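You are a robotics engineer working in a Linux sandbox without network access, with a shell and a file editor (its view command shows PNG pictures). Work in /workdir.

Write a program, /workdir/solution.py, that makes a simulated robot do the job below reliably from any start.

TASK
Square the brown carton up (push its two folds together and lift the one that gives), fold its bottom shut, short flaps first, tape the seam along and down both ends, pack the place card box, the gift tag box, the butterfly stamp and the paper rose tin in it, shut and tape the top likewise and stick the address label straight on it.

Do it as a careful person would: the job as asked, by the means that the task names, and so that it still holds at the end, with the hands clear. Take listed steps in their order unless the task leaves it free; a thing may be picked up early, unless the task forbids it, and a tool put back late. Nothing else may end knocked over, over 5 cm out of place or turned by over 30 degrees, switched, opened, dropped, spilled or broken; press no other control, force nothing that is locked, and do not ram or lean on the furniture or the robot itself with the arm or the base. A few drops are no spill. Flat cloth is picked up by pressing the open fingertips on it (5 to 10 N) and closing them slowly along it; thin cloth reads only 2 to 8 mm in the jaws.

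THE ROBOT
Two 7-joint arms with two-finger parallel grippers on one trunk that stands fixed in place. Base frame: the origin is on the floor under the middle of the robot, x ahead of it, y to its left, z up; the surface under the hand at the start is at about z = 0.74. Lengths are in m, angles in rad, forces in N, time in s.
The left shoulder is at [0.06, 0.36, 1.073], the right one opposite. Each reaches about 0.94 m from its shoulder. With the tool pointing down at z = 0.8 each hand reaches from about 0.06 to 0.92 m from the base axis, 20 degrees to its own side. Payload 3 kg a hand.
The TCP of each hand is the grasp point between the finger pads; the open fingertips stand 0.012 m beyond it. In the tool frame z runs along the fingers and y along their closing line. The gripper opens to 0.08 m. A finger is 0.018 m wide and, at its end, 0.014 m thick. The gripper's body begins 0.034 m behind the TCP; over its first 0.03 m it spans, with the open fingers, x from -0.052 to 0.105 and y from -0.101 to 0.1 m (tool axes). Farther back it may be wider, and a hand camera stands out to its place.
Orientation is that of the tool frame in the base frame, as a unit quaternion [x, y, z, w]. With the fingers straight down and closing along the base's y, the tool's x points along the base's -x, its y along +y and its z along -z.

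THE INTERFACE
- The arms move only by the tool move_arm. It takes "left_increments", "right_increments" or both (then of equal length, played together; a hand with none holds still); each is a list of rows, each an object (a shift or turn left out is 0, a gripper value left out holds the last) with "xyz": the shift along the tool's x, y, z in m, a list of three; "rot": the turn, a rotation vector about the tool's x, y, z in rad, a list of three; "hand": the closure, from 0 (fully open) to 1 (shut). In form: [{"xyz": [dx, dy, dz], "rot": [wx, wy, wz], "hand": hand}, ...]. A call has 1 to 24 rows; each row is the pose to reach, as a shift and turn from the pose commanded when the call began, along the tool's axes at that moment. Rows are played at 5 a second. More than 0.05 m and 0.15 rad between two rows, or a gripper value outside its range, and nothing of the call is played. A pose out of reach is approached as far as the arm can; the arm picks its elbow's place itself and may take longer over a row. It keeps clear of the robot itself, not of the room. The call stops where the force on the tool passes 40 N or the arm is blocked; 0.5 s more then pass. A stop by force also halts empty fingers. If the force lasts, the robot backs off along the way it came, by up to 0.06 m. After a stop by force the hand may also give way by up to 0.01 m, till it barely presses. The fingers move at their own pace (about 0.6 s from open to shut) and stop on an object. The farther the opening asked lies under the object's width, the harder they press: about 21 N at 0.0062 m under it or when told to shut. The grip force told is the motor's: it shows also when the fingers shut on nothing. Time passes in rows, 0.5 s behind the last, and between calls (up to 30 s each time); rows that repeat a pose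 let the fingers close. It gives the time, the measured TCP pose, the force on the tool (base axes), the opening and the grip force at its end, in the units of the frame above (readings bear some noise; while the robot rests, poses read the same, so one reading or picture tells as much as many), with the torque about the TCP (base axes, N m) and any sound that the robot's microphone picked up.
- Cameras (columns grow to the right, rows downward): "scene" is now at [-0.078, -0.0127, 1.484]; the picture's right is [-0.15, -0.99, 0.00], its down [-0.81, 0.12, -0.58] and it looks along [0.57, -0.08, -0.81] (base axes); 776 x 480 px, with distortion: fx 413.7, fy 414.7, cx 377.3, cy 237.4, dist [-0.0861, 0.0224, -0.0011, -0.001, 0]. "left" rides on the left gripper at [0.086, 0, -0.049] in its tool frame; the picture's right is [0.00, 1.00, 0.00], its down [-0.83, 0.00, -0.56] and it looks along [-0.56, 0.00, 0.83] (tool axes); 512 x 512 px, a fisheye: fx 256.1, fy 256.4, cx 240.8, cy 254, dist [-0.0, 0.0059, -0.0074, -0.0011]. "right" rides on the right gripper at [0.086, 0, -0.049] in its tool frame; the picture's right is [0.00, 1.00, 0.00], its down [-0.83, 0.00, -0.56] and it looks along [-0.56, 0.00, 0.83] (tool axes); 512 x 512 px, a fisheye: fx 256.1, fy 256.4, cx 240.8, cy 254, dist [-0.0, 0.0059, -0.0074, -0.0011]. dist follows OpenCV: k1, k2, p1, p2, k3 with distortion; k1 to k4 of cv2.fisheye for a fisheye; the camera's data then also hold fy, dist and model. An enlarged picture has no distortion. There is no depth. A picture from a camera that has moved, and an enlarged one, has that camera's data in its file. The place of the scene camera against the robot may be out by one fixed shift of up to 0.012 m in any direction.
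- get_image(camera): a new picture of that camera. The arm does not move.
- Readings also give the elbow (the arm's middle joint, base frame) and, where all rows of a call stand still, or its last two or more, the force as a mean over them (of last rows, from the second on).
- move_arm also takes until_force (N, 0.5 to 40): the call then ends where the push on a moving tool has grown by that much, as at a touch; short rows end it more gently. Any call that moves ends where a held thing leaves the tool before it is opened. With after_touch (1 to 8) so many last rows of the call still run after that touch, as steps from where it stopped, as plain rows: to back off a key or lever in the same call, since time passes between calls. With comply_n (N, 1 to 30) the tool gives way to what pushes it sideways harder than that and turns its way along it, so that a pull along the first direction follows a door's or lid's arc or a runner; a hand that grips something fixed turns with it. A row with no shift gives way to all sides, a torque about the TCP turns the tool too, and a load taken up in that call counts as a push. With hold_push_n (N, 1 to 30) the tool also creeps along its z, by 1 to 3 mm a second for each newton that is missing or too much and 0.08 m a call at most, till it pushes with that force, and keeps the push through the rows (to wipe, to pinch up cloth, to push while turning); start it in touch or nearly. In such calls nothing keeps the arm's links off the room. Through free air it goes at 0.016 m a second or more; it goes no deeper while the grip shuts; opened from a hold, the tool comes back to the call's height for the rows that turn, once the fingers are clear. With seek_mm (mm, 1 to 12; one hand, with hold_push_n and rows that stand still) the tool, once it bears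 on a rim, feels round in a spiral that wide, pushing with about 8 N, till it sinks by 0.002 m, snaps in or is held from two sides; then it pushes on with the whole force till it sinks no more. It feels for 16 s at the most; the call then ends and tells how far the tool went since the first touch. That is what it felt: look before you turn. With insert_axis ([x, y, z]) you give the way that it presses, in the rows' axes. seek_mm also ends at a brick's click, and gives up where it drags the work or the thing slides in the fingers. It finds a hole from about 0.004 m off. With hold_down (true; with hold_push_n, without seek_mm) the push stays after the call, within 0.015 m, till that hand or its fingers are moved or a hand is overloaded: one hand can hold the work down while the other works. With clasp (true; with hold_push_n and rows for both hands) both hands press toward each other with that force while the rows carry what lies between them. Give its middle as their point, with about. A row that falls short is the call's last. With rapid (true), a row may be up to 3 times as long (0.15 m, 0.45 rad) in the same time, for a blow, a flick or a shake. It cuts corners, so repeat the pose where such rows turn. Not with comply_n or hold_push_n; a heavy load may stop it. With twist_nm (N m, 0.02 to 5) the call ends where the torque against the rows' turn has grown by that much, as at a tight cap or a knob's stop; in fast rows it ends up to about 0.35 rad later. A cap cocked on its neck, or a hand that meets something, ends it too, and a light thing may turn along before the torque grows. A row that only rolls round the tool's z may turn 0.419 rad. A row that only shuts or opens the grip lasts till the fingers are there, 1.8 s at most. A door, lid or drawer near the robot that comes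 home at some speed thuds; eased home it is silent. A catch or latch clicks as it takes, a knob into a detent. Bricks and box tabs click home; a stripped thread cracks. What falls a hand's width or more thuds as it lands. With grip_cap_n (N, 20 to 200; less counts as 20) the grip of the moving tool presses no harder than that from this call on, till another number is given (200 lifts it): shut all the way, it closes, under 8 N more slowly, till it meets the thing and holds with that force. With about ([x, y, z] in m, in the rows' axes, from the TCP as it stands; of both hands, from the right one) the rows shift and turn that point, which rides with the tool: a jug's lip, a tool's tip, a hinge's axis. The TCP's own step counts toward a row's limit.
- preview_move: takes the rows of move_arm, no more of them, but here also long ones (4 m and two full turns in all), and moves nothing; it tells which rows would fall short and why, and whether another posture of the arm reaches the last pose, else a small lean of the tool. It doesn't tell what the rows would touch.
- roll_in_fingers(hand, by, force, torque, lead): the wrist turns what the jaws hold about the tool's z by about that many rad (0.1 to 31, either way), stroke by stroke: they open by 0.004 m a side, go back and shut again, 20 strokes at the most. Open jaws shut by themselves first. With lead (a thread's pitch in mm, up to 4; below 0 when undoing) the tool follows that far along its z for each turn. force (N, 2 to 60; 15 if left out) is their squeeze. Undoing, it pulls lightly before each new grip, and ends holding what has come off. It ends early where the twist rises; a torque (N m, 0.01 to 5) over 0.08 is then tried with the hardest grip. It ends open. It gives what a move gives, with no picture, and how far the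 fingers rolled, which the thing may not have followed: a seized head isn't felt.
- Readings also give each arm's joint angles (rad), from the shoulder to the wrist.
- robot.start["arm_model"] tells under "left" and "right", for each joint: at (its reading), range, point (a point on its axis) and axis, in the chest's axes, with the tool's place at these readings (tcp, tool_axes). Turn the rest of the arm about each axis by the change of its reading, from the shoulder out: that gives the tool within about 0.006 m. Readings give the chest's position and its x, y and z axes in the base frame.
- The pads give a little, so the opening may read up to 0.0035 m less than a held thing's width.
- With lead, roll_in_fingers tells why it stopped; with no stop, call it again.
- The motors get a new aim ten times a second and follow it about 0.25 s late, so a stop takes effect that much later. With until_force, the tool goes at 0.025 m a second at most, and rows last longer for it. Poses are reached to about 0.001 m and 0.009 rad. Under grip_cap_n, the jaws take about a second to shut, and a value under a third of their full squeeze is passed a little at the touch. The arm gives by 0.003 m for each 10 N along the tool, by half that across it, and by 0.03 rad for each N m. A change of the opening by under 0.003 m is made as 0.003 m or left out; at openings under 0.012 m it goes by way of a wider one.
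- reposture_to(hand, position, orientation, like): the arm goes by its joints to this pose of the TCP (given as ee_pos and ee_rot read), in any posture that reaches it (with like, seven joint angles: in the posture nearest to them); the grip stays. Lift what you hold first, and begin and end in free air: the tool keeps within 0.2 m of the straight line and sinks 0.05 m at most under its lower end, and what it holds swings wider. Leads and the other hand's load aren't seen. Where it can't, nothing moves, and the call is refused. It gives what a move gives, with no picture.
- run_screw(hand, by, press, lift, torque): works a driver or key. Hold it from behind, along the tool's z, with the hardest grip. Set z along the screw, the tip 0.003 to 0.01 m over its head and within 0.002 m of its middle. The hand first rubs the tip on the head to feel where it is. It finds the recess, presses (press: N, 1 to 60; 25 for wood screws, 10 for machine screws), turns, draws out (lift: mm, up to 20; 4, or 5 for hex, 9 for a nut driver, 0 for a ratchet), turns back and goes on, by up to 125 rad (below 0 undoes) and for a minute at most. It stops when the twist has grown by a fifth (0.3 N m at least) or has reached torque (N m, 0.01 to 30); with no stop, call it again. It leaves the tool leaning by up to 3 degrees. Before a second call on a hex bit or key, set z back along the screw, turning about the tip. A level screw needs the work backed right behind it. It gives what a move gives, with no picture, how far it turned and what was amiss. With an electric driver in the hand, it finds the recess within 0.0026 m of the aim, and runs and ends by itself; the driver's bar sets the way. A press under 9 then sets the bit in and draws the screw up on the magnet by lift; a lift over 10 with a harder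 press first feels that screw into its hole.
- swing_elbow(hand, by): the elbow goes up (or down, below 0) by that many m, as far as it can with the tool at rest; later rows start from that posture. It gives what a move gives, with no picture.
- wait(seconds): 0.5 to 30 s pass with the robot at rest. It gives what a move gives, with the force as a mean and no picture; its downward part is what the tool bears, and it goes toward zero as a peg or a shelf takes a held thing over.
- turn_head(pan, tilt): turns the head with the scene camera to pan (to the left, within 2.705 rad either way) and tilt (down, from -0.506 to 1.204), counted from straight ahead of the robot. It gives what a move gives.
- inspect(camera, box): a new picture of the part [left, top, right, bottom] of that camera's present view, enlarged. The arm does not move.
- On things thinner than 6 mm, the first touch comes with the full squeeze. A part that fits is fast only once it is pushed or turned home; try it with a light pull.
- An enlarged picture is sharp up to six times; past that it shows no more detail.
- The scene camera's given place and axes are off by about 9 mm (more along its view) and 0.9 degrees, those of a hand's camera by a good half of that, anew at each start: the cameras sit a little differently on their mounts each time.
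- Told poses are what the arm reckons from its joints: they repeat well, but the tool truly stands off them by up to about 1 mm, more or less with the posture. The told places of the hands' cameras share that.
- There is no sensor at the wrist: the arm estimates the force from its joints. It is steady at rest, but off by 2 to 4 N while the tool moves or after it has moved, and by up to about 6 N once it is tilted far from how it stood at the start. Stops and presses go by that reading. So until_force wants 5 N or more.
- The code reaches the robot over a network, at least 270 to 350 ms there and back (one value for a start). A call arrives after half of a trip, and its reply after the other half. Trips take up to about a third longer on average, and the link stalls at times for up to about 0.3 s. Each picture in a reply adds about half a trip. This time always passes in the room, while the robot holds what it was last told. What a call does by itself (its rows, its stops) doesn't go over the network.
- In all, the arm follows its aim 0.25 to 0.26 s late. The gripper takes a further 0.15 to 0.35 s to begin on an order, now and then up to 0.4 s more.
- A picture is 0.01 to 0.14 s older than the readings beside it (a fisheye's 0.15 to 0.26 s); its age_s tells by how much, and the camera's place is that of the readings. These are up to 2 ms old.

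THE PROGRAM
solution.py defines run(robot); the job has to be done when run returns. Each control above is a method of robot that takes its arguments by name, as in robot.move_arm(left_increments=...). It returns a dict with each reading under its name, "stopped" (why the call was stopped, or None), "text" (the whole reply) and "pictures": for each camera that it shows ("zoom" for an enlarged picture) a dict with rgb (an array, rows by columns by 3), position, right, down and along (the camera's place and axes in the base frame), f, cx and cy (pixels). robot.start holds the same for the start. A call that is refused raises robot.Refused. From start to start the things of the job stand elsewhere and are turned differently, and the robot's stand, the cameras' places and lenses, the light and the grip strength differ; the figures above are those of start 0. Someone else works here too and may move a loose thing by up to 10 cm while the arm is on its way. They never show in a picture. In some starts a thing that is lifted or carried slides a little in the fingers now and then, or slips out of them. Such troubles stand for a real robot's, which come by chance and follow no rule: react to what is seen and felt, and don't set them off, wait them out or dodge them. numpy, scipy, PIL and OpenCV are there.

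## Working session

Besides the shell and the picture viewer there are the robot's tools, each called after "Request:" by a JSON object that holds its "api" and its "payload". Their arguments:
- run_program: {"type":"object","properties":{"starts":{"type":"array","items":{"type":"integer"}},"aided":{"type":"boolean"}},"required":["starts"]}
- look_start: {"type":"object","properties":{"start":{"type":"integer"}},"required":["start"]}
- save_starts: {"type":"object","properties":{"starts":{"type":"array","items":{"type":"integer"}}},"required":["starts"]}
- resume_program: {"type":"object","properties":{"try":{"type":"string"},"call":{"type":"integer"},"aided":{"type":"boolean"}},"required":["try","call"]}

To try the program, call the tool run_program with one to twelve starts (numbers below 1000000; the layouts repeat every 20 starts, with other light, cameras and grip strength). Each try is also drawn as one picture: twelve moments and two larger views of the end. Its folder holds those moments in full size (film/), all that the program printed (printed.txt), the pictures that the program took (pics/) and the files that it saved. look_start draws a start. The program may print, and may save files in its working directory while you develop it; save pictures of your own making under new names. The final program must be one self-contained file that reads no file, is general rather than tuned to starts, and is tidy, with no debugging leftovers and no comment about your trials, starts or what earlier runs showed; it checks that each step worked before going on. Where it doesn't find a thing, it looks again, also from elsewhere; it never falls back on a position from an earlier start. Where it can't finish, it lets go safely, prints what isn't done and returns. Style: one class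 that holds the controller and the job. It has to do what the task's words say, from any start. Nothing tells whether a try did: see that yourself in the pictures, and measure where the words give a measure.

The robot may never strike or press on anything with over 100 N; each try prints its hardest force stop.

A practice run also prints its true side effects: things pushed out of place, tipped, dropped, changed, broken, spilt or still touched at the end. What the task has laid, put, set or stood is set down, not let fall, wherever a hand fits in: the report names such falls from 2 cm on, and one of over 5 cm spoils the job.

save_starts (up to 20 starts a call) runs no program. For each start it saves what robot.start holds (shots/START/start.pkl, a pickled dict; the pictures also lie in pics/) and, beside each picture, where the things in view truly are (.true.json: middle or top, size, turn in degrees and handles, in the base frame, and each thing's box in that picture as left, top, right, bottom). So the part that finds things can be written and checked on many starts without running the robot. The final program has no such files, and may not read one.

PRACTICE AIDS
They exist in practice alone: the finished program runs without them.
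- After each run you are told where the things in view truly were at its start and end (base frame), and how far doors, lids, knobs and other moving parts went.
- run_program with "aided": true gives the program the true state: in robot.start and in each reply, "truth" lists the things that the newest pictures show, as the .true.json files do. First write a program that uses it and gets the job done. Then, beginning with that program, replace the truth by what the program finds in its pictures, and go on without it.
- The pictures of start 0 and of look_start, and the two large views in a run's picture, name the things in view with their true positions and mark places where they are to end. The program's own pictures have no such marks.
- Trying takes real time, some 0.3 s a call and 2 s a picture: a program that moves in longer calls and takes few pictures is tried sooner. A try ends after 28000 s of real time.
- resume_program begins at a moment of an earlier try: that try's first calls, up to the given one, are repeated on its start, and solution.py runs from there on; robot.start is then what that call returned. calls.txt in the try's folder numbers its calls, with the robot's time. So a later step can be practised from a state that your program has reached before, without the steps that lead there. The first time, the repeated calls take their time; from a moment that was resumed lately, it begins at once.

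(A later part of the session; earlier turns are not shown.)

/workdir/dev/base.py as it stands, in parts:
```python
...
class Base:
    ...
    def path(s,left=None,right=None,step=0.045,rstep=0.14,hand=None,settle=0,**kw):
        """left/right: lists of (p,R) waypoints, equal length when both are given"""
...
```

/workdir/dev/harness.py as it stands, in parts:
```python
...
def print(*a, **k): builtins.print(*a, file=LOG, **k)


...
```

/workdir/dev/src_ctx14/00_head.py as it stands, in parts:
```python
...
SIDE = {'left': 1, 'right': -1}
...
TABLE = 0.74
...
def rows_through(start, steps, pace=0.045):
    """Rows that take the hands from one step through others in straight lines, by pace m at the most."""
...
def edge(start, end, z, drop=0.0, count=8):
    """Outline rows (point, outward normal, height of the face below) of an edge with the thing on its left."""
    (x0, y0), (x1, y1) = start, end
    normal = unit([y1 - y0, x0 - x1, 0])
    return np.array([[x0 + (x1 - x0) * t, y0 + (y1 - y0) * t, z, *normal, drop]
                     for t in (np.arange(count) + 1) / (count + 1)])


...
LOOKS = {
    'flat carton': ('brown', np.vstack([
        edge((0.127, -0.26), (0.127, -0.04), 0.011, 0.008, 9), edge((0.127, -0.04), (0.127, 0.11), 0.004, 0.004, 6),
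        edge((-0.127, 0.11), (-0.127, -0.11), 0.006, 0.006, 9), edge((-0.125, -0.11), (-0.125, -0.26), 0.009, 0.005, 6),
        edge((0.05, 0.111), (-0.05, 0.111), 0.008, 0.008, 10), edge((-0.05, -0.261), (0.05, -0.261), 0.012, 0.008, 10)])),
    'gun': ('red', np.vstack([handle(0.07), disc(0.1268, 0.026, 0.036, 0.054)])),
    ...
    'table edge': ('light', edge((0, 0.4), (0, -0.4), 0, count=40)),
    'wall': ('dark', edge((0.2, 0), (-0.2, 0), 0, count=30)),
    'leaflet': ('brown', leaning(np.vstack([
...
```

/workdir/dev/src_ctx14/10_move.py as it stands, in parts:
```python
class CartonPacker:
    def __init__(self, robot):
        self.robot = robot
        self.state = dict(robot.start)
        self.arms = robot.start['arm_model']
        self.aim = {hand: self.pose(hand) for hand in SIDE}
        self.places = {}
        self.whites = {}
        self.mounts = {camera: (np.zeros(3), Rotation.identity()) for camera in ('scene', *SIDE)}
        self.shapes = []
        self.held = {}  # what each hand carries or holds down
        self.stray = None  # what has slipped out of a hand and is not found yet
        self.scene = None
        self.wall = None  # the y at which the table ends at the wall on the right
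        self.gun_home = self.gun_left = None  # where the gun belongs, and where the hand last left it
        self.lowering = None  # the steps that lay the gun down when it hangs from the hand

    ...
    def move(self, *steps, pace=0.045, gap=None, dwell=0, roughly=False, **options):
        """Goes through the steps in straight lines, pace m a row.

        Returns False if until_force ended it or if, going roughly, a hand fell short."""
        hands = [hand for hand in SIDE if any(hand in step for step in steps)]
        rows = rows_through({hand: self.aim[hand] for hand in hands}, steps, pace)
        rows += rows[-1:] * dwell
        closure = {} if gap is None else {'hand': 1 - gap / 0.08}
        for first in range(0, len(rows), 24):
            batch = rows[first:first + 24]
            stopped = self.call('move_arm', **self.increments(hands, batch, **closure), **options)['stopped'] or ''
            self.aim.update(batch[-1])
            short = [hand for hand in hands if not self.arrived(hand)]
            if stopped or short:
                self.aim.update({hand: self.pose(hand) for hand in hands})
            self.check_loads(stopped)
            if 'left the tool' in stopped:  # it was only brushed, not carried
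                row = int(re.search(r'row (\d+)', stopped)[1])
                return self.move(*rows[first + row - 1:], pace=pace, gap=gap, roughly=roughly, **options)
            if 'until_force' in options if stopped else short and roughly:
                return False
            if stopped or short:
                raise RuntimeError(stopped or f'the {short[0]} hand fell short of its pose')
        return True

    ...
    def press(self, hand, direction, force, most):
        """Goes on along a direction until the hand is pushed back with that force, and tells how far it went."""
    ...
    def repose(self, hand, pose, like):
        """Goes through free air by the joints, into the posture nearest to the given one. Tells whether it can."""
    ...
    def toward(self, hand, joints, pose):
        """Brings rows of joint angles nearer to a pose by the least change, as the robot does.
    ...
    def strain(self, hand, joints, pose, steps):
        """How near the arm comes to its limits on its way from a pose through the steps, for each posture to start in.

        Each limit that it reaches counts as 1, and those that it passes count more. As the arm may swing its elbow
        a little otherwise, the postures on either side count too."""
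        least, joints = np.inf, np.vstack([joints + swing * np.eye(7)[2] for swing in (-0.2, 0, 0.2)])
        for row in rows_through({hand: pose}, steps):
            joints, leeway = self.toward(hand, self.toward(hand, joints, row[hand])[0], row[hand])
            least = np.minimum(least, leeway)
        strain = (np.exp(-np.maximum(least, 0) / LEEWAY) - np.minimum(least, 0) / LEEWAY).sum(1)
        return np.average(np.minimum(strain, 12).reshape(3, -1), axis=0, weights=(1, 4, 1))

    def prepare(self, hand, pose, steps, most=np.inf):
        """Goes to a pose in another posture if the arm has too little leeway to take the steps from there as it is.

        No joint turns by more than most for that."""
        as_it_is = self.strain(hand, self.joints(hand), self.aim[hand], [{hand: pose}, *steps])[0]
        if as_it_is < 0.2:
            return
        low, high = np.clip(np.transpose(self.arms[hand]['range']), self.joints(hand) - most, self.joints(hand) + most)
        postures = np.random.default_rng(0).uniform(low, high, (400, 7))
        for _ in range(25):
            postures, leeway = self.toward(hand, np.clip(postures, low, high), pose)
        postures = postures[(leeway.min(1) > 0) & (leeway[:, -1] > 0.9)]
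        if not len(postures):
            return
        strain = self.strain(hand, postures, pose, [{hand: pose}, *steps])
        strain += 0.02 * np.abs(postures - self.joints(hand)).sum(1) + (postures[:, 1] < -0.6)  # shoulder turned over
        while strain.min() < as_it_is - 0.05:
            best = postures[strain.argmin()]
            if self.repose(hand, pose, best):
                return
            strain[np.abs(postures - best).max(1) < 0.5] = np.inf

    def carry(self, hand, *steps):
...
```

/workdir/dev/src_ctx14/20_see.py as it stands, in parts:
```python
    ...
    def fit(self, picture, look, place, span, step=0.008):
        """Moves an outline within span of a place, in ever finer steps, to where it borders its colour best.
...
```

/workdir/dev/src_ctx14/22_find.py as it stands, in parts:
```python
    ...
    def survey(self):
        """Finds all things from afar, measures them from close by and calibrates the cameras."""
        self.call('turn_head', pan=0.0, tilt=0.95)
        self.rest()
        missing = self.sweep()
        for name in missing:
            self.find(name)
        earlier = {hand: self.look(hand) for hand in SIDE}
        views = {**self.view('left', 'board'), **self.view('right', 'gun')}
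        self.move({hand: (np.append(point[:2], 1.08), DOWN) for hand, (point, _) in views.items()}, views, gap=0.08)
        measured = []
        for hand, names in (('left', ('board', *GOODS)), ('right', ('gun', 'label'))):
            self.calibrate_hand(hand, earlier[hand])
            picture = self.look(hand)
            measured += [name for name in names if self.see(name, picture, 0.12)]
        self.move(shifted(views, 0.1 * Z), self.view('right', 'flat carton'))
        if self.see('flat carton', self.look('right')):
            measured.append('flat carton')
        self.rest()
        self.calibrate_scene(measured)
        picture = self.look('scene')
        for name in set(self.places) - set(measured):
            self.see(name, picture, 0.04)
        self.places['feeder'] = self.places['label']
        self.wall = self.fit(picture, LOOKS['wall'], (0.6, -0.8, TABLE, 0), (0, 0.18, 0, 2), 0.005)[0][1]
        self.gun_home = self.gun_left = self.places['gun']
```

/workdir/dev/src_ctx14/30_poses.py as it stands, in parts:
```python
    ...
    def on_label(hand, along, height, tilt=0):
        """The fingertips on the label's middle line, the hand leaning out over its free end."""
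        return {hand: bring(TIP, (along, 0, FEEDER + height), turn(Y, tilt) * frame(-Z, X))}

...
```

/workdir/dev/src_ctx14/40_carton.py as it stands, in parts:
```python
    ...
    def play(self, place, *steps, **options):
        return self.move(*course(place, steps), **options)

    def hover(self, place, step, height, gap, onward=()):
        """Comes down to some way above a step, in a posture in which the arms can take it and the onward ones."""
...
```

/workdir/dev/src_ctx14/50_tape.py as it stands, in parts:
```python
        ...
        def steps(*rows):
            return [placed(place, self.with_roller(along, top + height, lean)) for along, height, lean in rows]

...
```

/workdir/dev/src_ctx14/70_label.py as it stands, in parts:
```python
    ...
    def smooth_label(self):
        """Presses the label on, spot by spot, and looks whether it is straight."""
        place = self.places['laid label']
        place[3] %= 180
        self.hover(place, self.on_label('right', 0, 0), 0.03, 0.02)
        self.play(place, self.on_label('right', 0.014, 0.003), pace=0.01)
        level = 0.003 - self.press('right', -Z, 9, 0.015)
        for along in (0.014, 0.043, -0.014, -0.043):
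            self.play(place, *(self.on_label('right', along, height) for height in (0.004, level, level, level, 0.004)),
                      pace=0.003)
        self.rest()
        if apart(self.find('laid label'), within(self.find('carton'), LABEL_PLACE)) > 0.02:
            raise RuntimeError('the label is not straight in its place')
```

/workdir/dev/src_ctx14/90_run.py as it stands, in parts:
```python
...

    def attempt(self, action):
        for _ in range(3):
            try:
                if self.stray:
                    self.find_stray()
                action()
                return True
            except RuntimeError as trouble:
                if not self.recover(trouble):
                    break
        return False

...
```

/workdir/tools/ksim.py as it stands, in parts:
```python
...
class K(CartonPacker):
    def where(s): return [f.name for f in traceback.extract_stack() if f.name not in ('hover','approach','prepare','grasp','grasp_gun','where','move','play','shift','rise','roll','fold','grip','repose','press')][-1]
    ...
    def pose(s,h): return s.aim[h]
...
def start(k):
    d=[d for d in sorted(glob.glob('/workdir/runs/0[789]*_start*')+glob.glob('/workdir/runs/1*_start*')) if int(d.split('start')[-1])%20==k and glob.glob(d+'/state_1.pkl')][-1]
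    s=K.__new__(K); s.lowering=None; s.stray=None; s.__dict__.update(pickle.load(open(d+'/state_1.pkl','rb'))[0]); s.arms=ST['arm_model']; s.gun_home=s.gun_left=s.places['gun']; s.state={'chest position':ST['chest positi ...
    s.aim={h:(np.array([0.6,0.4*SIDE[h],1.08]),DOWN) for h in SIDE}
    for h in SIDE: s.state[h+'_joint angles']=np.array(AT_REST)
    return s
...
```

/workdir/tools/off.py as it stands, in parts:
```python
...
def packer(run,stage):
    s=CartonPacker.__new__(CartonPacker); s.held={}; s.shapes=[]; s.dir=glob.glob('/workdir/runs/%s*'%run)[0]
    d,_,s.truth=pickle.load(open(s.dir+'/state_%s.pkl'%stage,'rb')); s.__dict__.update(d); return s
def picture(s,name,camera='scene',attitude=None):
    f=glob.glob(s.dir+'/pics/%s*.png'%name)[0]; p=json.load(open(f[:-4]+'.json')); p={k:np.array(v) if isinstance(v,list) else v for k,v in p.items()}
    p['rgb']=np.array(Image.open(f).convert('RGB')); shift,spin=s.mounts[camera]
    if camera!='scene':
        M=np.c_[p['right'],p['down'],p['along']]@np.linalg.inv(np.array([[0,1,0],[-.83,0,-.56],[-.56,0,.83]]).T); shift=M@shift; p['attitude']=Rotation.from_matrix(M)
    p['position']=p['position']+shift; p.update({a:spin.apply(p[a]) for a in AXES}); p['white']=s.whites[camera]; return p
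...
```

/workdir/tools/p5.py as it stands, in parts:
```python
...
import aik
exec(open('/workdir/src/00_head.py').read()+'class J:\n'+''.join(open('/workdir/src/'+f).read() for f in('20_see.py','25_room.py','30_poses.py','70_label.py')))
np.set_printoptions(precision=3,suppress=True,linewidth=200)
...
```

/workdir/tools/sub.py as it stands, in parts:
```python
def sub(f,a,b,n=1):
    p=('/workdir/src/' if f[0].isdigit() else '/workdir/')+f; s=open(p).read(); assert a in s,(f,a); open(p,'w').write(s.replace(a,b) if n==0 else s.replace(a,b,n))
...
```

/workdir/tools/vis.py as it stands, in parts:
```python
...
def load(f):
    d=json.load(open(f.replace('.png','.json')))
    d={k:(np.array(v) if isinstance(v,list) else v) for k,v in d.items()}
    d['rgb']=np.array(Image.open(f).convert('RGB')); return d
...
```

```bash
cd /workdir; cat tools/jv.py | head -30; python3 - <<'E'
import pickle,glob
s=pickle.load(open(glob.glob('shots/0/start.pkl')[0],'rb'))
print(s['arm_model']['right']['range']); print(s['arm_model']['left']['range'])
E
python3 tools/jv.py 092_start112 570 596; python3 tools/jv.py 092_start115 100 114
```

```text
import sys; sys.path.insert(0,'/workdir/tools')
from jl import *
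L,am=pickle.load(open(glob.glob('/workdir/runs/%s/joints.pkl'%sys.argv[1])[0],'rb'))
for c in L:
    if int(sys.argv[2])<=c['n']<=int(sys.argv[3]):
        for h in ARM:
            if h+'_increments' in c['k'] or c['k'].get('hand')==h: a=c['after'][h]; print(c['n'],c['control'][:4],c['stack'][-3:-1],h[0],a[1],a[4].round(0),np.round(a[0],1),'%.1fs'%c['dt'])
[[-2.86234, 2.86234], [-1.72788, 1.72788], [-2.86234, 2.86234], [0.10472, 3.03687], [-2.86234, 2.86234], [-0.57596, 3.12414], [-3.64774, 2.07694]]
[[-2.86234, 2.86234], [-1.72788, 1.72788], [-2.86234, 2.86234], [0.10472, 3.03687], [-2.86234, 2.86234], [-0.57596, 3.12414], [-3.64774, 2.07694]]
570 repo ['attempt', 'lay_label'] r [ 0.6  -0.4   1.08] [-1. -0. -0.] [-1.6  0.6  1.7  2.  -0.6  1.2  0.4] 2.5s
571 move ['lay_label', 'rest'] l [0.6   0.399 1.08 ] [ 0.  0. -0.] [-1.6  0.6  1.7  2.  -0.6  1.2  0.4] 1.0s
571 move ['lay_label', 'rest'] r [ 0.6  -0.4   1.08] [-1.  1.  0.] [-1.6  0.6  1.7  2.  -0.6  1.2  0.4] 1.0s
573 repo ['hover', 'prepare'] r [ 0.6  -0.4   1.08] [-1.  1.  0.] [-1.6  0.6  1.7  2.  -0.6  1.2  0.4] 0.0s
574 repo ['hover', 'prepare'] r [ 0.6  -0.4   1.08] [-1.  1.  0.] [-1.6  0.6  1.7  2.  -0.6  1.2  0.4] 0.0s
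575 repo ['hover', 'prepare'] r [ 0.6  -0.4   1.08] [-1.  1.  0.] [-1.6  0.6  1.7  2.  -0.6  1.2  0.4] 0.0s
576 repo ['hover', 'prepare'] r [ 0.6  -0.4   1.08] [-1.  1.  0.] [-1.6  0.6  1.7  2.  -0.6  1.2  0.4] 0.0s
577 repo ['hover', 'prepare'] r [ 0.6  -0.4   1.08] [-1.  1.  0.] [-1.6  0.6  1.7  2.  -0.6  1.2  0.4] 0.0s
578 repo ['hover', 'prepare'] r [ 0.6  -0.4   1.08] [-1.  1.  0.] [-1.6  0.6  1.7  2.  -0.6  1.2  0.4] 0.0s
579 repo ['hover', 'prepare'] r [ 0.6  -0.4   1.08] [-1.  1.  0.] [-1.6  0.6  1.7  2.  -0.6  1.2  0.4] 0.0s
580 move ['smooth_label', 'hover'] r [0.546 0.165 1.053] [-2. -1. -0.] [ 1.6  1.4 -1.8  1.2  1.4  1.8  2.1] 8.1s
582 move ['let_go', 'shift'] l [0.6   0.399 1.1  ] [ 1.  1. -2.] [-1.6  0.6  1.7  2.  -0.6  1.3  0.3] 2.2s
583 move ['let_go', 'shift'] r [0.544 0.166 1.068] [-0. -1. -0.] [ 1.6  1.4 -1.9  1.2  1.5  1.9  2.1] 1.9s
584 move ['let_go', 'rest'] l [0.6   0.399 1.1  ] [ 0.  1. -2.] [-1.6  0.6  1.7  2.  -0.6  1.3  0.3] 2.0s
584 move ['let_go', 'rest'] r [0.545 0.066 1.075] [-2. -0. -1.] [ 1.7  1.5 -1.9  1.6  1.5  1.9  1.8] 2.0s
585 repo ['recover', 'let_go'] r [ 0.6   -0.4    1.079] [-1. -0. -0.] [-1.6  0.6  1.7  2.  -0.6  1.2  0.4] 9.0s
586 move ['let_go', 'rest'] l [0.6   0.4   1.081] [ 0.  1. -0.] [-1.6  0.6  1.7  2.  -0.6  1.2  0.3] 1.0s
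586 move ['let_go', 'rest'] r [ 0.6   -0.4    1.081] [-1. -1.  0.] [-1.6  0.6  1.7  2.  -0.6  1.2  0.4] 1.0s
587 repo ['hover', 'prepare'] r [ 0.6   -0.4    1.081] [-1. -1.  0.] [-1.6  0.6  1.7  2.  -0.6  1.2  0.4] 0.0s
588 repo ['hover', 'prepare'] r [ 0.6   -0.4    1.081] [-1. -1.  0.] [-1.6  0.6  1.7  2.  -0.6  1.2  0.4] 0.0s
589 repo ['hover', 'prepare'] r [ 0.6   -0.4    1.081] [-1. -1.  0.] [-1.6  0.6  1.7  2.  -0.6  1.2  0.4] 0.0s
590 repo ['hover', 'prepare'] r [ 0.6   -0.4    1.081] [-1. -1.  0.] [-1.6  0.6  1.7  2.  -0.6  1.2  0.4] 0.0s
591 repo ['hover', 'prepare'] r [ 0.6   -0.4    1.081] [-1. -1.  0.] [-1.6  0.6  1.7  2.  -0.6  1.2  0.4] 0.0s
592 repo ['hover', 'prepare'] r [ 0.6   -0.4    1.081] [-1. -1.  0.] [-1.6  0.6  1.7  2.  -0.6  1.2  0.4] 0.0s
593 repo ['hover', 'prepare'] r [ 0.6   -0.4    1.081] [-1. -1.  0.] [-1.6  0.6  1.7  2.  -0.6  1.2  0.4] 0.0s
594 move ['smooth_label', 'hover'] r [0.547 0.166 1.05 ] [-3. -0. -1.] [ 1.6  1.4 -1.8  1.2  1.5  1.8  2.1] 7.5s
596 move ['let_go', 'shift'] l [0.6 0.4 1.1] [ 1.  0. -1.] [-1.6  0.6  1.7  2.  -0.6  1.3  0.3] 2.3s
100 move ['grasp', 'hover'] r [ 0.511 -0.359  0.878] [-1. -1.  2.] [-1.3  0.6  1.3  2.3 -0.7  1.   0.5] 4.3s
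102 move ['grasp', 'play'] r [ 0.521 -0.36   0.826] [ 0. -1.  3.] [-1.1  0.7  1.1  2.3 -0.8  1.   0.6] 1.9s
103 move ['grasp', 'play'] r [ 0.511 -0.361  0.787] [ 1. -2.  2.] [-1.1  0.7  1.   2.3 -0.8  0.9  0.6] 2.6s
105 move ['grasp', 'grip'] r [ 0.511 -0.361  0.787] [ 1. -1.  2.] [-1.1  0.7  1.   2.3 -0.8  0.9  0.6] 2.8s
106 move ['slide_gun', 'play'] r [ 0.512 -0.346  0.787] [ 0. -3.  2.] [-1.   0.8  1.   2.3 -0.9  0.9  0.7] 1.4s
107 move ['slide_gun', 'grip'] r [ 0.512 -0.346  0.788] [ 1. -2.  1.] [-1.   0.8  1.   2.3 -0.9  0.9  0.7] 2.0s
108 move ['slide_gun', 'shift'] r [ 0.511 -0.345  0.817] [ 1. -2.  1.] [-1.1  0.7  1.1  2.3 -0.8  0.9  0.6] 1.1s
109 move ['hover', 'rise'] r [ 0.51  -0.344  1.084] [ 1. -1.  1.] [-1.7  0.6  1.9  2.1 -0.4  1.5  0.5] 2.1s
110 repo ['hover', 'prepare'] r [ 0.535 -0.345  1.084] [ 1.  0. -0.] [-0.5 -0.5  0.6  2.7  0.6  0.3 -3.5] 6.5s
111 move ['grasp', 'hover'] r [ 0.524 -0.346  0.867] [ 0. -0. -0.] [-0.2  0.3  0.4  2.8  0.4 -0.5 -3.4] 2.3s
113 move ['grasp', 'play'] r [ 0.515 -0.347  0.839] [ 0. -1. -0.] [ 0.3  0.3 -0.2  2.8 -0.  -0.6 -3. ] 2.6s
```

```bash
cd /workdir; grep -n -i "repos\|refus" runs/092_start112/log.txt | tail -12 | cut -c1-260; grep -n -i "repos\|refus" runs/092_start115/log.txt | tail -12 | cut -c1-260; cat tools/ksim.py | head -80
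```

```text
55:  #589 repose right ['hover', 'prepare'] [ 0.2  1.4  1.8  1.1 -1.5  1.8 -3.1] it found no way there; nothing moved
56:  #590 repose right ['hover', 'prepare'] [-2.7 -0.8 -2.4  1.1 -0.5  1.4 -3.3] it found no way there; nothing moved
57:  #591 repose right ['hover', 'prepare'] [ 0.9  0.7 -0.1  1.2  0.1  1.3 -3.6] it found no way there; nothing moved
58:  #592 repose right ['hover', 'prepare'] [ 0.3  1.7  2.2  1.1 -2.   2.1 -3.1] it found no way there; nothing moved
59:  #593 repose right ['hover', 'prepare'] [-2.8 -1.6 -1.   1.1 -1.9  2.1 -3.1] it found no way there; nothing moved
65:  #601 repose right ['hover', 'prepare'] [ 0.2  1.   1.3  1.1 -1.   1.6 -3.2] it found no way there; nothing moved
66:  #602 repose right ['hover', 'prepare'] [ 0.4  0.8  0.7  1.1 -0.5  1.4 -3.3] it found no way there; nothing moved
67:  #603 repose right ['hover', 'prepare'] [ 0.2  1.4  1.8  1.1 -1.5  1.8 -3.1] it found no way there; nothing moved
68:  #604 repose right ['hover', 'prepare'] [-2.7 -0.8 -2.4  1.1 -0.5  1.4 -3.3] it found no way there; nothing moved
69:  #605 repose right ['hover', 'prepare'] [ 0.9  0.7 -0.1  1.2  0.1  1.3 -3.6] it found no way there; nothing moved
70:  #606 repose right ['hover', 'prepare'] [ 0.3  1.7  2.2  1.1 -2.   2.1 -3.1] it found no way there; nothing moved
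71:  #607 repose right ['hover', 'prepare'] [-2.8 -1.6 -1.   1.1 -1.9  2.1 -3.1] it found no way there; nothing moved
"""offline kinematic run: ksim.py [layout ...] [-v] [-s first last]"""
import sys,traceback; sys.path.insert(0,'/workdir/tools')
exec(open('/workdir/tools/off.py').read())
ST=pickle.load(open('/workdir/shots/0/start.pkl','rb'))
class K(CartonPacker):
    def where(s): return [f.name for f in traceback.extract_stack() if f.name not in ('hover','approach','prepare','grasp','grasp_gun','where','move','play','shift','rise','roll','fold','grip','repose','press')][-1]
    def roll_over(s,hold,goal,shapes):
        if '-p' in sys.argv: print('    goal',goal[[0,1,3]],'gun',s.places['gun'][[0,1,3]])
        super().roll_over(hold,goal,shapes)
    def pose(s,h): return s.aim[h]
    def force(s,h): return np.zeros(3)
    def gap(s,h): return s.width
    def grasp(s,name,step,width,*a,**k): s.width=width; return super().grasp(name,step,width,*a,**k)
    def look(s,*a,**k): return None
    def see(s,name,*a,**k): return not (name=='label' and s.held)
    def find(s,name): return s.places[name]
    def squeeze(s,p): s.sq=6-getattr(s,'sq',6); return s.sq if s.where()!='open_folds' or traceback.extract_stack()[-2].line.startswith('free') else 6
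    def press(s,h,d,f,most): s.shift([h],0.012*d); return 0.012
    def taped(s,top):
        s.hover(s.places['carton'], {'right': (np.array([0, -0.15, top]), frame(-Z, -Y))}, 0.1, 0.08); s.tp=not getattr(s,'tp',True); return s.tp
    def leave(s,place,shapes,doubt=0.014): s.sq=6; super().leave(place,shapes,doubt)
    def move(s,*steps,pace=0.045,roughly=False,**k):
        for h in SIDE:
            if not any(h in st for st in steps): continue
            q=np.array([s.state[h+'_joint angles']]); worst=9; low,high=np.transpose(s.arms[h]['range'])
            for row in rows_through({h:s.aim[h]},[st for st in steps if h in st]):
                for _ in range(3): q,l=s.toward(h,q,row[h])
                m=min(np.minimum(q-low,high-q).min(),l[0,16],l[0,17])
                if m<worst: worst,wq,wk=m,q[0],np.r_[l[0,:14],9,9,l[0,16:18]].argmin()
            s.aim[h]=row[h]; s.state[h+'_joint angles']=q[0]; w=s.where()
            if worst<0.03 and not roughly and (w,h) not in s.said: s.said.add((w,h)); print('   !',w,h[0],'%.2f'%worst,'k%d'%wk,wq.round(1))
        return True
    def repose(s,h,pose,like):
        q=np.array([like],float)
        for _ in range(12): q,l=s.toward(h,q,pose)
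        s.jump=np.abs(q[0]-s.state[h+'_joint angles']).max(); s.n+=1
        s.aim[h]=pose; s.state[h+'_joint angles']=q[0]; return True
    def strain(s,*a): r=super().strain(*a); s.ls.append(r.min(initial=9)); return r
    def prepare(s,h,pose,steps,**k):
        s.ls=[]; s.jump=0; super().prepare(h,pose,steps,**k); a=s.ls[0]; best=min(s.ls); q=np.array([s.state[h+'_joint angles']])
        b=s.strain(h,q,s.aim[h],[{h:pose},*steps])[0] if s.jump else a
        if b>1.3 or '-v' in sys.argv and s.jump: print('   ',s.where(),h[0],'%.2f -> %.2f (%.2f)'%(a,b,best),q[0].round(1))
def start(k):
    d=[d for d in sorted(glob.glob('/workdir/runs/0[789]*_start*')+glob.glob('/workdir/runs/1*_start*')) if int(d.split('start')[-1])%20==k and glob.glob(d+'/state_1.pkl')][-1]
    s=K.__new__(K); s.lowering=None; s.stray=None; s.__dict__.update(pickle.load(open(d+'/state_1.pkl','rb'))[0]); s.arms=ST['arm_model']; s.gun_home=s.gun_left=s.places['gun']; s.state={'chest position':ST['chest position']}; s.said=set(); s.wall=-np.array([92,82,87,92,87,77,92,87,87,87,72,92,72,82,87,92,77,92,92,82])[k]/100; s.n=0
    s.aim={h:(np.array([0.6,0.4*SIDE[h],1.08]),DOWN) for h in SIDE}
    for h in SIDE: s.state[h+'_joint angles']=np.array(AT_REST)
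    return s
if __name__=='__main__':
    for k in [int(a) for a in sys.argv[1:] if a.isdigit()] or range(20):
        s=start(k); t=time.time(); print('layout',k)
        for what,*acts in s.steps()[1:]:
            for a in acts:
                try: a()
                except RuntimeError as e: print('   ERR',what,e)
        if '-v' in sys.argv: print('   %.0f s'%(time.time()-t),s.n,'reposes')
```

```bash
cd /workdir; cat > /tmp/k15.py <<'E'
import sys; sys.argv=['x']; sys.path.insert(0,'/workdir/tools')
src=open('/workdir/tools/ksim.py').read().split("if __name__")[0]
exec(src)
class K2(K):
    def strain(s,h,j,pose,steps):
        r=CartonPacker.strain(s,h,j,pose,steps); s.ls.append(r.min())
        import traceback
        if len(r)>1 and any(f.name=='take_gun' for f in traceback.extract_stack()) :
            print(s.where(),pose[0].round(3), s.places['gun'].round(3)); o=np.argsort(r); shown=[]
            for i in o:
                if all(np.abs(j[i]-x).max()>0.4 for x in shown):
                    shown.append(j[i]); q=j[i:i+1]; least=np.inf
                    for row in rows_through({h:pose},steps):
                        q,l=s.toward(h,s.toward(h,q,row[h])[0],row[h]); least=np.minimum(least,l)
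                    k=np.argsort(least[0])[:3]
                    print('   %.2f'%r[i],j[i].round(1),[(int(a),round(float(least[0,a]),2)) for a in k])
                    if len(shown)>7: break
        return r
s=start(15); s.__class__=K2
for what,*acts in s.steps()[1:5]:
    for a in acts[:2 if what.startswith('squ') else 1]: a()
E
python3 /tmp/k15.py; grep -n "repose" runs/0[78]*_start[13579]5/log.txt | grep grasp | head -12 | cut -c1-200
```

```text
(no output)
```

```bash
cd /workdir; ls -d runs/0[789]*_start* | awk -F start '{ if ($2%20==15) print }'; cat >> /tmp/k15.py <<'E'
print('---')
s=start(15); s.__class__=K2; sys.argv.append('-v')
for what,*acts in s.steps()[1:5]:
    for a in acts[:2 if what.startswith('squ') else 1]: a()
E
python3 /tmp/k15.py; sed -n 1,40p runs/092_start115/log.txt | cut -c1-200 | grep -v TROUBLE | head -40
```

```text
runs/080_start35
runs/092_start115
---
    slide_flat l 5.13 -> 0.14 (0.14) [-1.   1.1  1.8  2.1 -1.1  1.6 -3.2]
    slide_flat r 10.29 -> 0.09 (0.09) [ 0.4 -0.  -0.1  2.1 -0.   1.   1.6]
    open_folds l 4.07 -> 0.57 (0.57) [ 0.1 -0.3  0.2  2.5  0.2  0.9  1.9]
    open_folds r 8.98 -> 0.58 (0.58) [ 0.8 -0.2 -0.6  2.3  0.   1.   1.7]
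    roll_over l 2.60 -> 0.05 (0.04) [-1.6  0.7  1.9  2.7  1.6  0.7 -0.3]
    roll_over r 0.26 -> 0.01 (0.01) [-1.5  0.5  1.5  2.4  1.1  1.1  0. ]
    stroke r 2.69 -> 0.12 (0.12) [-1.4  1.   1.7  2.1  0.1  1.7 -2.6]
    carry r 12.00 -> 0.14 (0.13) [-1.5  1.4  1.7  2.2 -0.1  1.7 -2.7]
== 1 find the things: call 19 t 31   wall -0.62
== 2 square the carton up: call 52 t 133 [ 0.503 -0.042  0.74   8.131] rw75 carton 2.0 -13.6 0.1
== 3 stand it bottom up: call 69 t 173 [  0.505   0.05    0.74  -15.   ] rw89 carton 2.0 -1.0 1.0
== 4 fold the bottom shut: call 89 t 217 [  0.505   0.05    0.74  -15.   ] bbf44 btf1 fbf43 lbf88 rbf89 rw87 carton -0.5 -1.5 0.0
  #91 taped False carton 0.4 -1.2 0.3
  #110 STRAIN take_gun right 7.88 -> 5.04 (best 5.05) [-0.5 -0.5  0.6  2.7  0.6  0.3 -3.5]
Trouble: the right hand fell short of its pose.
  #122 taped False carton 0.4 -1.1 -0.3
  #131 STRAIN take_gun right 7.13 -> 9.75 (best 3.68) [-0.4 -0.5  0.5  2.7  0.4  0.3 -3.3]
Trouble: the right hand fell short of its pose.
  #143 taped False carton 0.1 -1.1 -0.3
  #152 STRAIN take_gun right 7.12 -> 9.38 (best 3.72) [-0.4 -0.5  0.5  2.7  0.4  0.3 -3.3]
Trouble: the right hand fell short of its pose.
FAILED at call 162 RuntimeError('gave up: tape the bottom') []
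left [0.6  0.4  1.08] [ 1.5  1.1 -1. ] [-1.58  0.56  1.7   2.04 -0.59  1.24  0.35]
right [ 0.6   -0.4    1.081] [0.8 0.  0.9] [-1.58  0.57  1.7   2.04 -0.6   1.25  0.35]
```

```bash
cd /workdir; grep -H "wall" runs/09[12]*/log.txt runs/08*/log.txt | grep "== 1" | sed 's/runs.//; s/.log.txt:.*wall//' | awk '{n=$1; sub(/.*start/,"",n); print n%20, $1, $2}' | sort -n | awk '{a[$1]=a[$1]" "$3} END{for(k in a) print k,a[k]}' | sort -n; ls runs/092_start115/pics | head -20
```

```text
0  -0.91 -0.93 -0.92
1  -0.82
2  -0.87
3  -0.93
4  -0.89
5  -0.78
6  -0.92
7  -0.88
8  -0.87
9  -0.88
10  -0.73 -0.72 -0.72
11  -0.93
12  -0.71 -0.72
13  -0.82
14  -0.87 -0.87 -0.87
15  -0.62
16  -0.77
17  -0.92
18  -0.92 -0.92
19  -0.82 -0.82 -0.82
000_left.json
000_left.png
000_right.json
000_right.png
000_scene.json
000_scene.png
008_scene.json
008_scene.png
009_left.json
009_left.png
010_right.json
010_right.png
013_left.json
013_left.png
014_left.json
014_left.png
015_right.json
015_right.png
016_right.json
016_right.png
```

View /workdir/runs/092_start115/pics/008_scene.png

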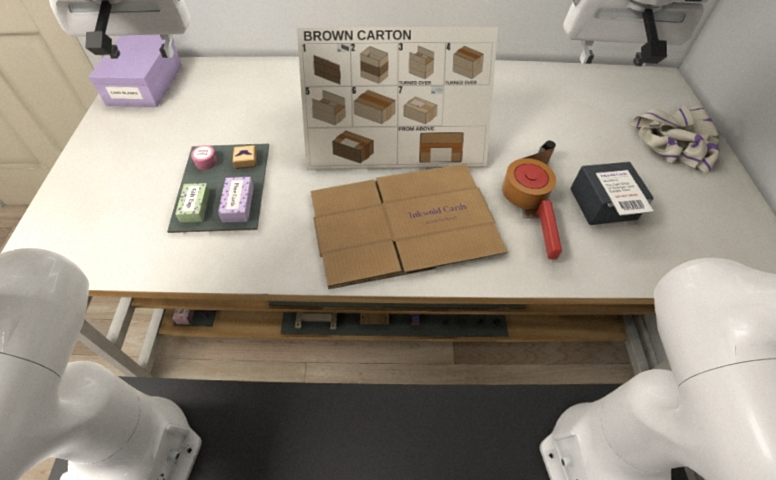

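```bash
cd /workdir; cat tools/off.py | head -50; ls runs/092_start115/pics | grep scene | head; ls runs/085*/pics | grep scene | head -3;  ls runs/070*/pics | grep scene | head -3
```

```text
import sys,glob,json,pickle,time
from PIL import Image
exec(''.join(open(f).read() for f in sorted(glob.glob('/workdir/src/*.py'))))
np.set_printoptions(precision=3,suppress=True,linewidth=200)
def packer(run,stage):
    s=CartonPacker.__new__(CartonPacker); s.held={}; s.shapes=[]; s.dir=glob.glob('/workdir/runs/%s*'%run)[0]
    d,_,s.truth=pickle.load(open(s.dir+'/state_%s.pkl'%stage,'rb')); s.__dict__.update(d); return s
def picture(s,name,camera='scene',attitude=None):
    f=glob.glob(s.dir+'/pics/%s*.png'%name)[0]; p=json.load(open(f[:-4]+'.json')); p={k:np.array(v) if isinstance(v,list) else v for k,v in p.items()}
    p['rgb']=np.array(Image.open(f).convert('RGB')); shift,spin=s.mounts[camera]
    if camera!='scene':
        M=np.c_[p['right'],p['down'],p['along']]@np.linalg.inv(np.array([[0,1,0],[-.83,0,-.56],[-.56,0,.83]]).T); shift=M@shift; p['attitude']=Rotation.from_matrix(M)
    p['position']=p['position']+shift; p.update({a:spin.apply(p[a]) for a in AXES}); p['white']=s.whites[camera]; return p
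def draw(s,p,pts,im=None,col=(0,255,0)):
    im=p['rgb'].copy() if im is None else im
    for c,r in s.project(p,pts).T: cv2.circle(im,(int(round(c)),int(round(r))),1,col,-1)
    return im
def save(ims,cols=2,sc=1):
    ims=[cv2.resize(i,None,fx=sc,fy=sc,interpolation=cv2.INTER_AREA) for i in ims]; h=max(i.shape[0] for i in ims); w=max(i.shape[1] for i in ims)
    M=np.zeros((h*-(-len(ims)//cols),w*cols,3),np.uint8)
    for k,i in enumerate(ims): M[k//cols*h:k//cols*h+i.shape[0],k%cols*w:k%cols*w+i.shape[1]]=i
    Image.fromarray(M).save('/tmp/m.png')
def fk(arms,h,q):
    arm=arms[h]; spin,shift,pts=np.eye(3),np.array([0,0,1.073]),[]
    for point,axis,a in zip(arm['point'],arm['axis'],np.array(q)-arm['at']):
        pts.append(shift+spin@point); spin=spin@Rotation.from_rotvec(a*unit(axis)).as_matrix(); shift=pts[-1]-spin@point
    return shift+spin@arm['tcp'],Rotation.from_matrix(spin@np.transpose(arm['tool_axes'])),np.array(pts)
000_scene.json
000_scene.png
008_scene.json
008_scene.png
023_scene.json
023_scene.png
024_scene.json
024_scene.png
143_scene.json
143_scene.png
159_scene.json
159_scene.png
185_scene.json
622_scene.json
622_scene.png
```

```bash
cd /workdir; cat > /tmp/wall.py <<'E'
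exec(open('/workdir/tools/off.py').read())
import os
W=-np.array([92,82,87,92,87,77,92,87,87,87,72,92,72,82,87,92,77,92,92,82])/100
res={}
for d in sorted(glob.glob('/workdir/runs/0[6789]*_start*')):
    if not os.path.exists(d+'/state_1.pkl'): continue
    k=int(d.split('start')[-1])%20
    try:
        s=packer(d.split('/')[-1],1); f=sorted(glob.glob(d+'/pics/*scene.png'))[2]; p=picture(s,f.split('/')[-1][:-4])
    except Exception as e: continue
    y=s.places['feeder'][1]
    out=[]
    for look,c,sp in ((LOOKS['wall'],-0.8,0.18),(LOOKS['wall'],y-0.42,0.12),(('dark',edge((0.4,0),(-0.25,0),0,count=50)),y-0.42,0.12)):
        pl,sc=s.fit(p,look,(0.6,c,TABLE,0),(0,sp,0,2),0.005); out+= [pl[1]-W[k],sc]
    res[d]=out
    if max(abs(np.array(out[::2])))>0.025: print(d[-14:],np.array(out), round(W[k]-y,2))
r=np.array(list(res.values())); print(len(r),(np.abs(r[:,::2])>0.025).sum(0),r[:,1::2].min(0))
E
python3 /tmp/wall.py
```

```text
ns/080_start35 [ 0.3    0.3   -0.005  0.214 -0.004  0.202] -0.4
s/092_start115 [ 0.302  0.295 -0.001  0.135 -0.001  0.144] -0.4
92 [2 0 0] [0.109 0.113 0.134]
```

```bash
cd /workdir; cat > /tmp/e.py <<'E'
exec(open('/workdir/tools/sub.py').read())
sub('00_head.py',"'wall': ('dark', edge((0.2, 0), (-0.2, 0), 0, count=30)),","'wall': ('dark', edge((0.4, 0), (-0.25, 0), 0, count=50)),")
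sub('22_find.py',"        self.wall = self.fit(picture, LOOKS['wall'], (0.6, -0.8, TABLE, 0), (0, 0.18, 0, 2), 0.005)[0][1]\n",
"        beyond = (0.6, self.places['feeder'][1] - 0.42, TABLE, 0)\n        self.wall = self.fit(picture, LOOKS['wall'], beyond, (0, 0.13, 0, 2), 0.005)[0][1]\n")
sub('70_label.py',"""        place[3] %= 180
        self.hover(place, self.on_label('right', 0, 0), 0.03, 0.02)
        self.play(place, self.on_label('right', 0.014, 0.003), pace=0.01)
        level = 0.003 - self.press('right', -Z, 9, 0.015)
        for along in (0.014, 0.043, -0.014, -0.043):
            self.play(place, *(self.on_label('right', along, height) for height in (0.004, level, level, level, 0.004)),
                      pace=0.003)
""","""        place[3], hand = place[3] % 180, 'left' if place[1] > 0 else 'right'
        self.hover(place, self.on_label(hand, 0, 0), 0.03, 0.02)
        self.play(place, self.on_label(hand, 0.014, 0.003), pace=0.01)
        level = 0.003 - self.press(hand, -Z, 9, 0.015)
        for along in (0.014, 0.043, -0.014, -0.043):
            self.play(place, *(self.on_label(hand, along, height) for height in (0.004, level, level, level, 0.004)),
                      pace=0.003)
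""")
sub('00_head.py',"""        self.shapes = []
""","""        self.shapes = []  # those that the carton may have by now
        self.outsets = {hand: self.joints(hand) for hand in SIDE}  # the postures in which the arms began their last steps
        self.jams = []  # outsets from which a hand fell short in the present action
""")
sub('10_move.py',"""            if stopped or short:
                raise RuntimeError(stopped or f'the {short[0]} hand fell short of its pose')
""","""            if stopped or short:
                self.jams += [(hand, self.outsets[hand]) for hand in short]
                raise RuntimeError(stopped or f'the {short[0]} hand fell short of its pose')
""")
sub('10_move.py',"""        least, joints = np.inf, np.vstack([joints + swing * np.eye(7)[2] for swing in (-0.2, 0, 0.2)])
""","""        jammed = sum(np.abs(joints - outset).max(1) < 0.5 for other, outset in self.jams if other == hand)
        least, joints = np.inf, np.vstack([joints + swing * np.eye(7)[2] for swing in (-0.2, 0, 0.2)])
""")
sub('10_move.py',"""axis=0, weights=(1, 4, 1))
""","""axis=0, weights=(1, 4, 1)) + 2 * jammed
""")
sub('10_move.py',"""        Each limit that it reaches counts as 1, and those that it passes count more. As the arm may swing its elbow
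        a little otherwise, the postures on either side count too.\"\"\"""","""        Each limit that it reaches counts as 1; those that it passes count more, and so does a jam from that posture.
        As the arm may swing its elbow a little otherwise, the postures on either side count too.\"\"\"""")
sub('10_move.py',"""        as_it_is = self.strain(hand, self.joints(hand), self.aim[hand], [{hand: pose}, *steps])[0]
""","""        self.outsets[hand] = self.joints(hand)
        as_it_is = self.strain(hand, self.joints(hand), self.aim[hand], [{hand: pose}, *steps])[0]
""")
sub('10_move.py',"""            if self.repose(hand, pose, best):
                return
""","""            if self.repose(hand, pose, best):
                self.outsets[hand] = self.joints(hand)
                return
""")
sub('90_run.py',"""    def attempt(self, action):
        for _ in range(3):
""","""    def attempt(self, action):
        self.jams = []
        for _ in range(3):
""")
E
python3 /tmp/e.py; cat tools/sub.py; cat tools/build.py; sed -i "s/s.lowering=None; s.stray=None;/s.lowering=None; s.stray=None; s.jams=[]; s.outsets={};/" tools/ksim.py
```

```text
def sub(f,a,b,n=1):
    p=('/workdir/src/' if f[0].isdigit() else '/workdir/')+f; s=open(p).read(); assert a in s,(f,a); open(p,'w').write(s.replace(a,b) if n==0 else s.replace(a,b,n))
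def between(f,a,b,new):
    p=('/workdir/src/' if f[0].isdigit() else '/workdir/')+f; s=open(p).read(); i=s.index(a); j=s.index(b,i+1) if b else len(s); open(p,'w').write(s[:i]+new+s[j:])
"""build.py final | build.py FIRST LAST [-v names] [-r run] [-x extra.py]"""
import sys,glob,base64,pickle,zlib
src=''.join(open(f).read() for f in sorted(glob.glob('/workdir/src/*.py'))); a=sys.argv[1:]
if a[0]!='final':
    opt=lambda k: a[a.index(k)+1] if k in a else None
    first,last=int(a[0]),int(a[1]); saved=None
    if opt('-r'):
        d=glob.glob('/workdir/runs/%s*'%opt('-r'))[0]; f=glob.glob(d+'/**/state_%s.pkl'%(opt('-s') or first),recursive=True)[0]; st=pickle.load(open(f,'rb'))
        import numpy as np
        st[0].setdefault('arms',pickle.load(open(d+'/joints.pkl','rb'))[1] if glob.glob(d+'/joints.pkl') else pickle.load(open('/workdir/shots/0/start.pkl','rb'))['arm_model'])
        if st[0].get('scene'): st[0]['scene']['rgb']=np.zeros((*st[0]['scene']['rgb'].shape[:2],0),np.uint8)
        saved=base64.b64encode(pickle.dumps(st)).decode(); print('resume',d.split('/')[-1],'call',st[1])
    src+='\nFIRST,LAST,VERBOSE,SAVED=%r\n'%((first,last,(opt('-v') or '').split(','),saved),)+open('/workdir/dev/harness.py').read()
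    src+=open(opt('-x')).read() if opt('-x') else '\ndef EXTRA(s): pass\n'
open('/workdir/solution.py','w').write(src); compile(src,'solution.py','exec')Traceback (most recent call last):
  File "/tmp/e.py", line 20, in <module>
    sub('00_head.py',"""        self.shapes = []
    ~~~^^^^^^^^^^^^^^^^^^^^^^^^^^^^^^^^^^^^^^^^^
    ""","""        self.shapes = []  # those that the carton may have by now
    ^^^^^^^^^^^^^^^^^^^^^^^^^^^^^^^^^^^^^^^^^^^^^^^^^^^^^^^^^^^^^^^^^^^^^^^^
            self.outsets = {hand: self.joints(hand) for hand in SIDE}  # the postures in which the arms began their last steps
            ^^^^^^^^^^^^^^^^^^^^^^^^^^^^^^^^^^^^^^^^^^^^^^^^^^^^^^^^^^^^^^^^^^^^^^^^^^^^^^^^^^^^^^^^^^^^^^^^^^^^^^^^^^^^^^^^^^
            self.jams = []  # outsets from which a hand fell short in the present action
            ^^^^^^^^^^^^^^^^^^^^^^^^^^^^^^^^^^^^^^^^^^^^^^^^^^^^^^^^^^^^^^^^^^^^^^^^^^^^
    """)
    ^^^^
  File "<string>", line 2, in sub
AssertionError: ('00_head.py', '        self.shapes = []\n')
```

```bash
cd /workdir; ls dev; cat dev/tail.py 2>/dev/null | head -150
```

```text
base.py
e1.py
e10.py
e11.py
e12.py
e13.py
e14.py
e15.py
e16.py
e17.py
e18.py
e19.py
e2.py
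e20.py
e21.py
e22.py
e23.py
e24.py
e25.py
e26.py
e27.py
e28.py
e3.py
e30.py
e31.py
e32.py
e4.py
e5.py
e6.py
e7.py
e8.py
e9.py
gun.py
harness.py
src_ctx11
src_ctx12
src_ctx13
src_ctx14
src_ctx9
via.py
x1.py
x2.py
x3.py
x30.py
x31.py
x4.py
x5.py
```

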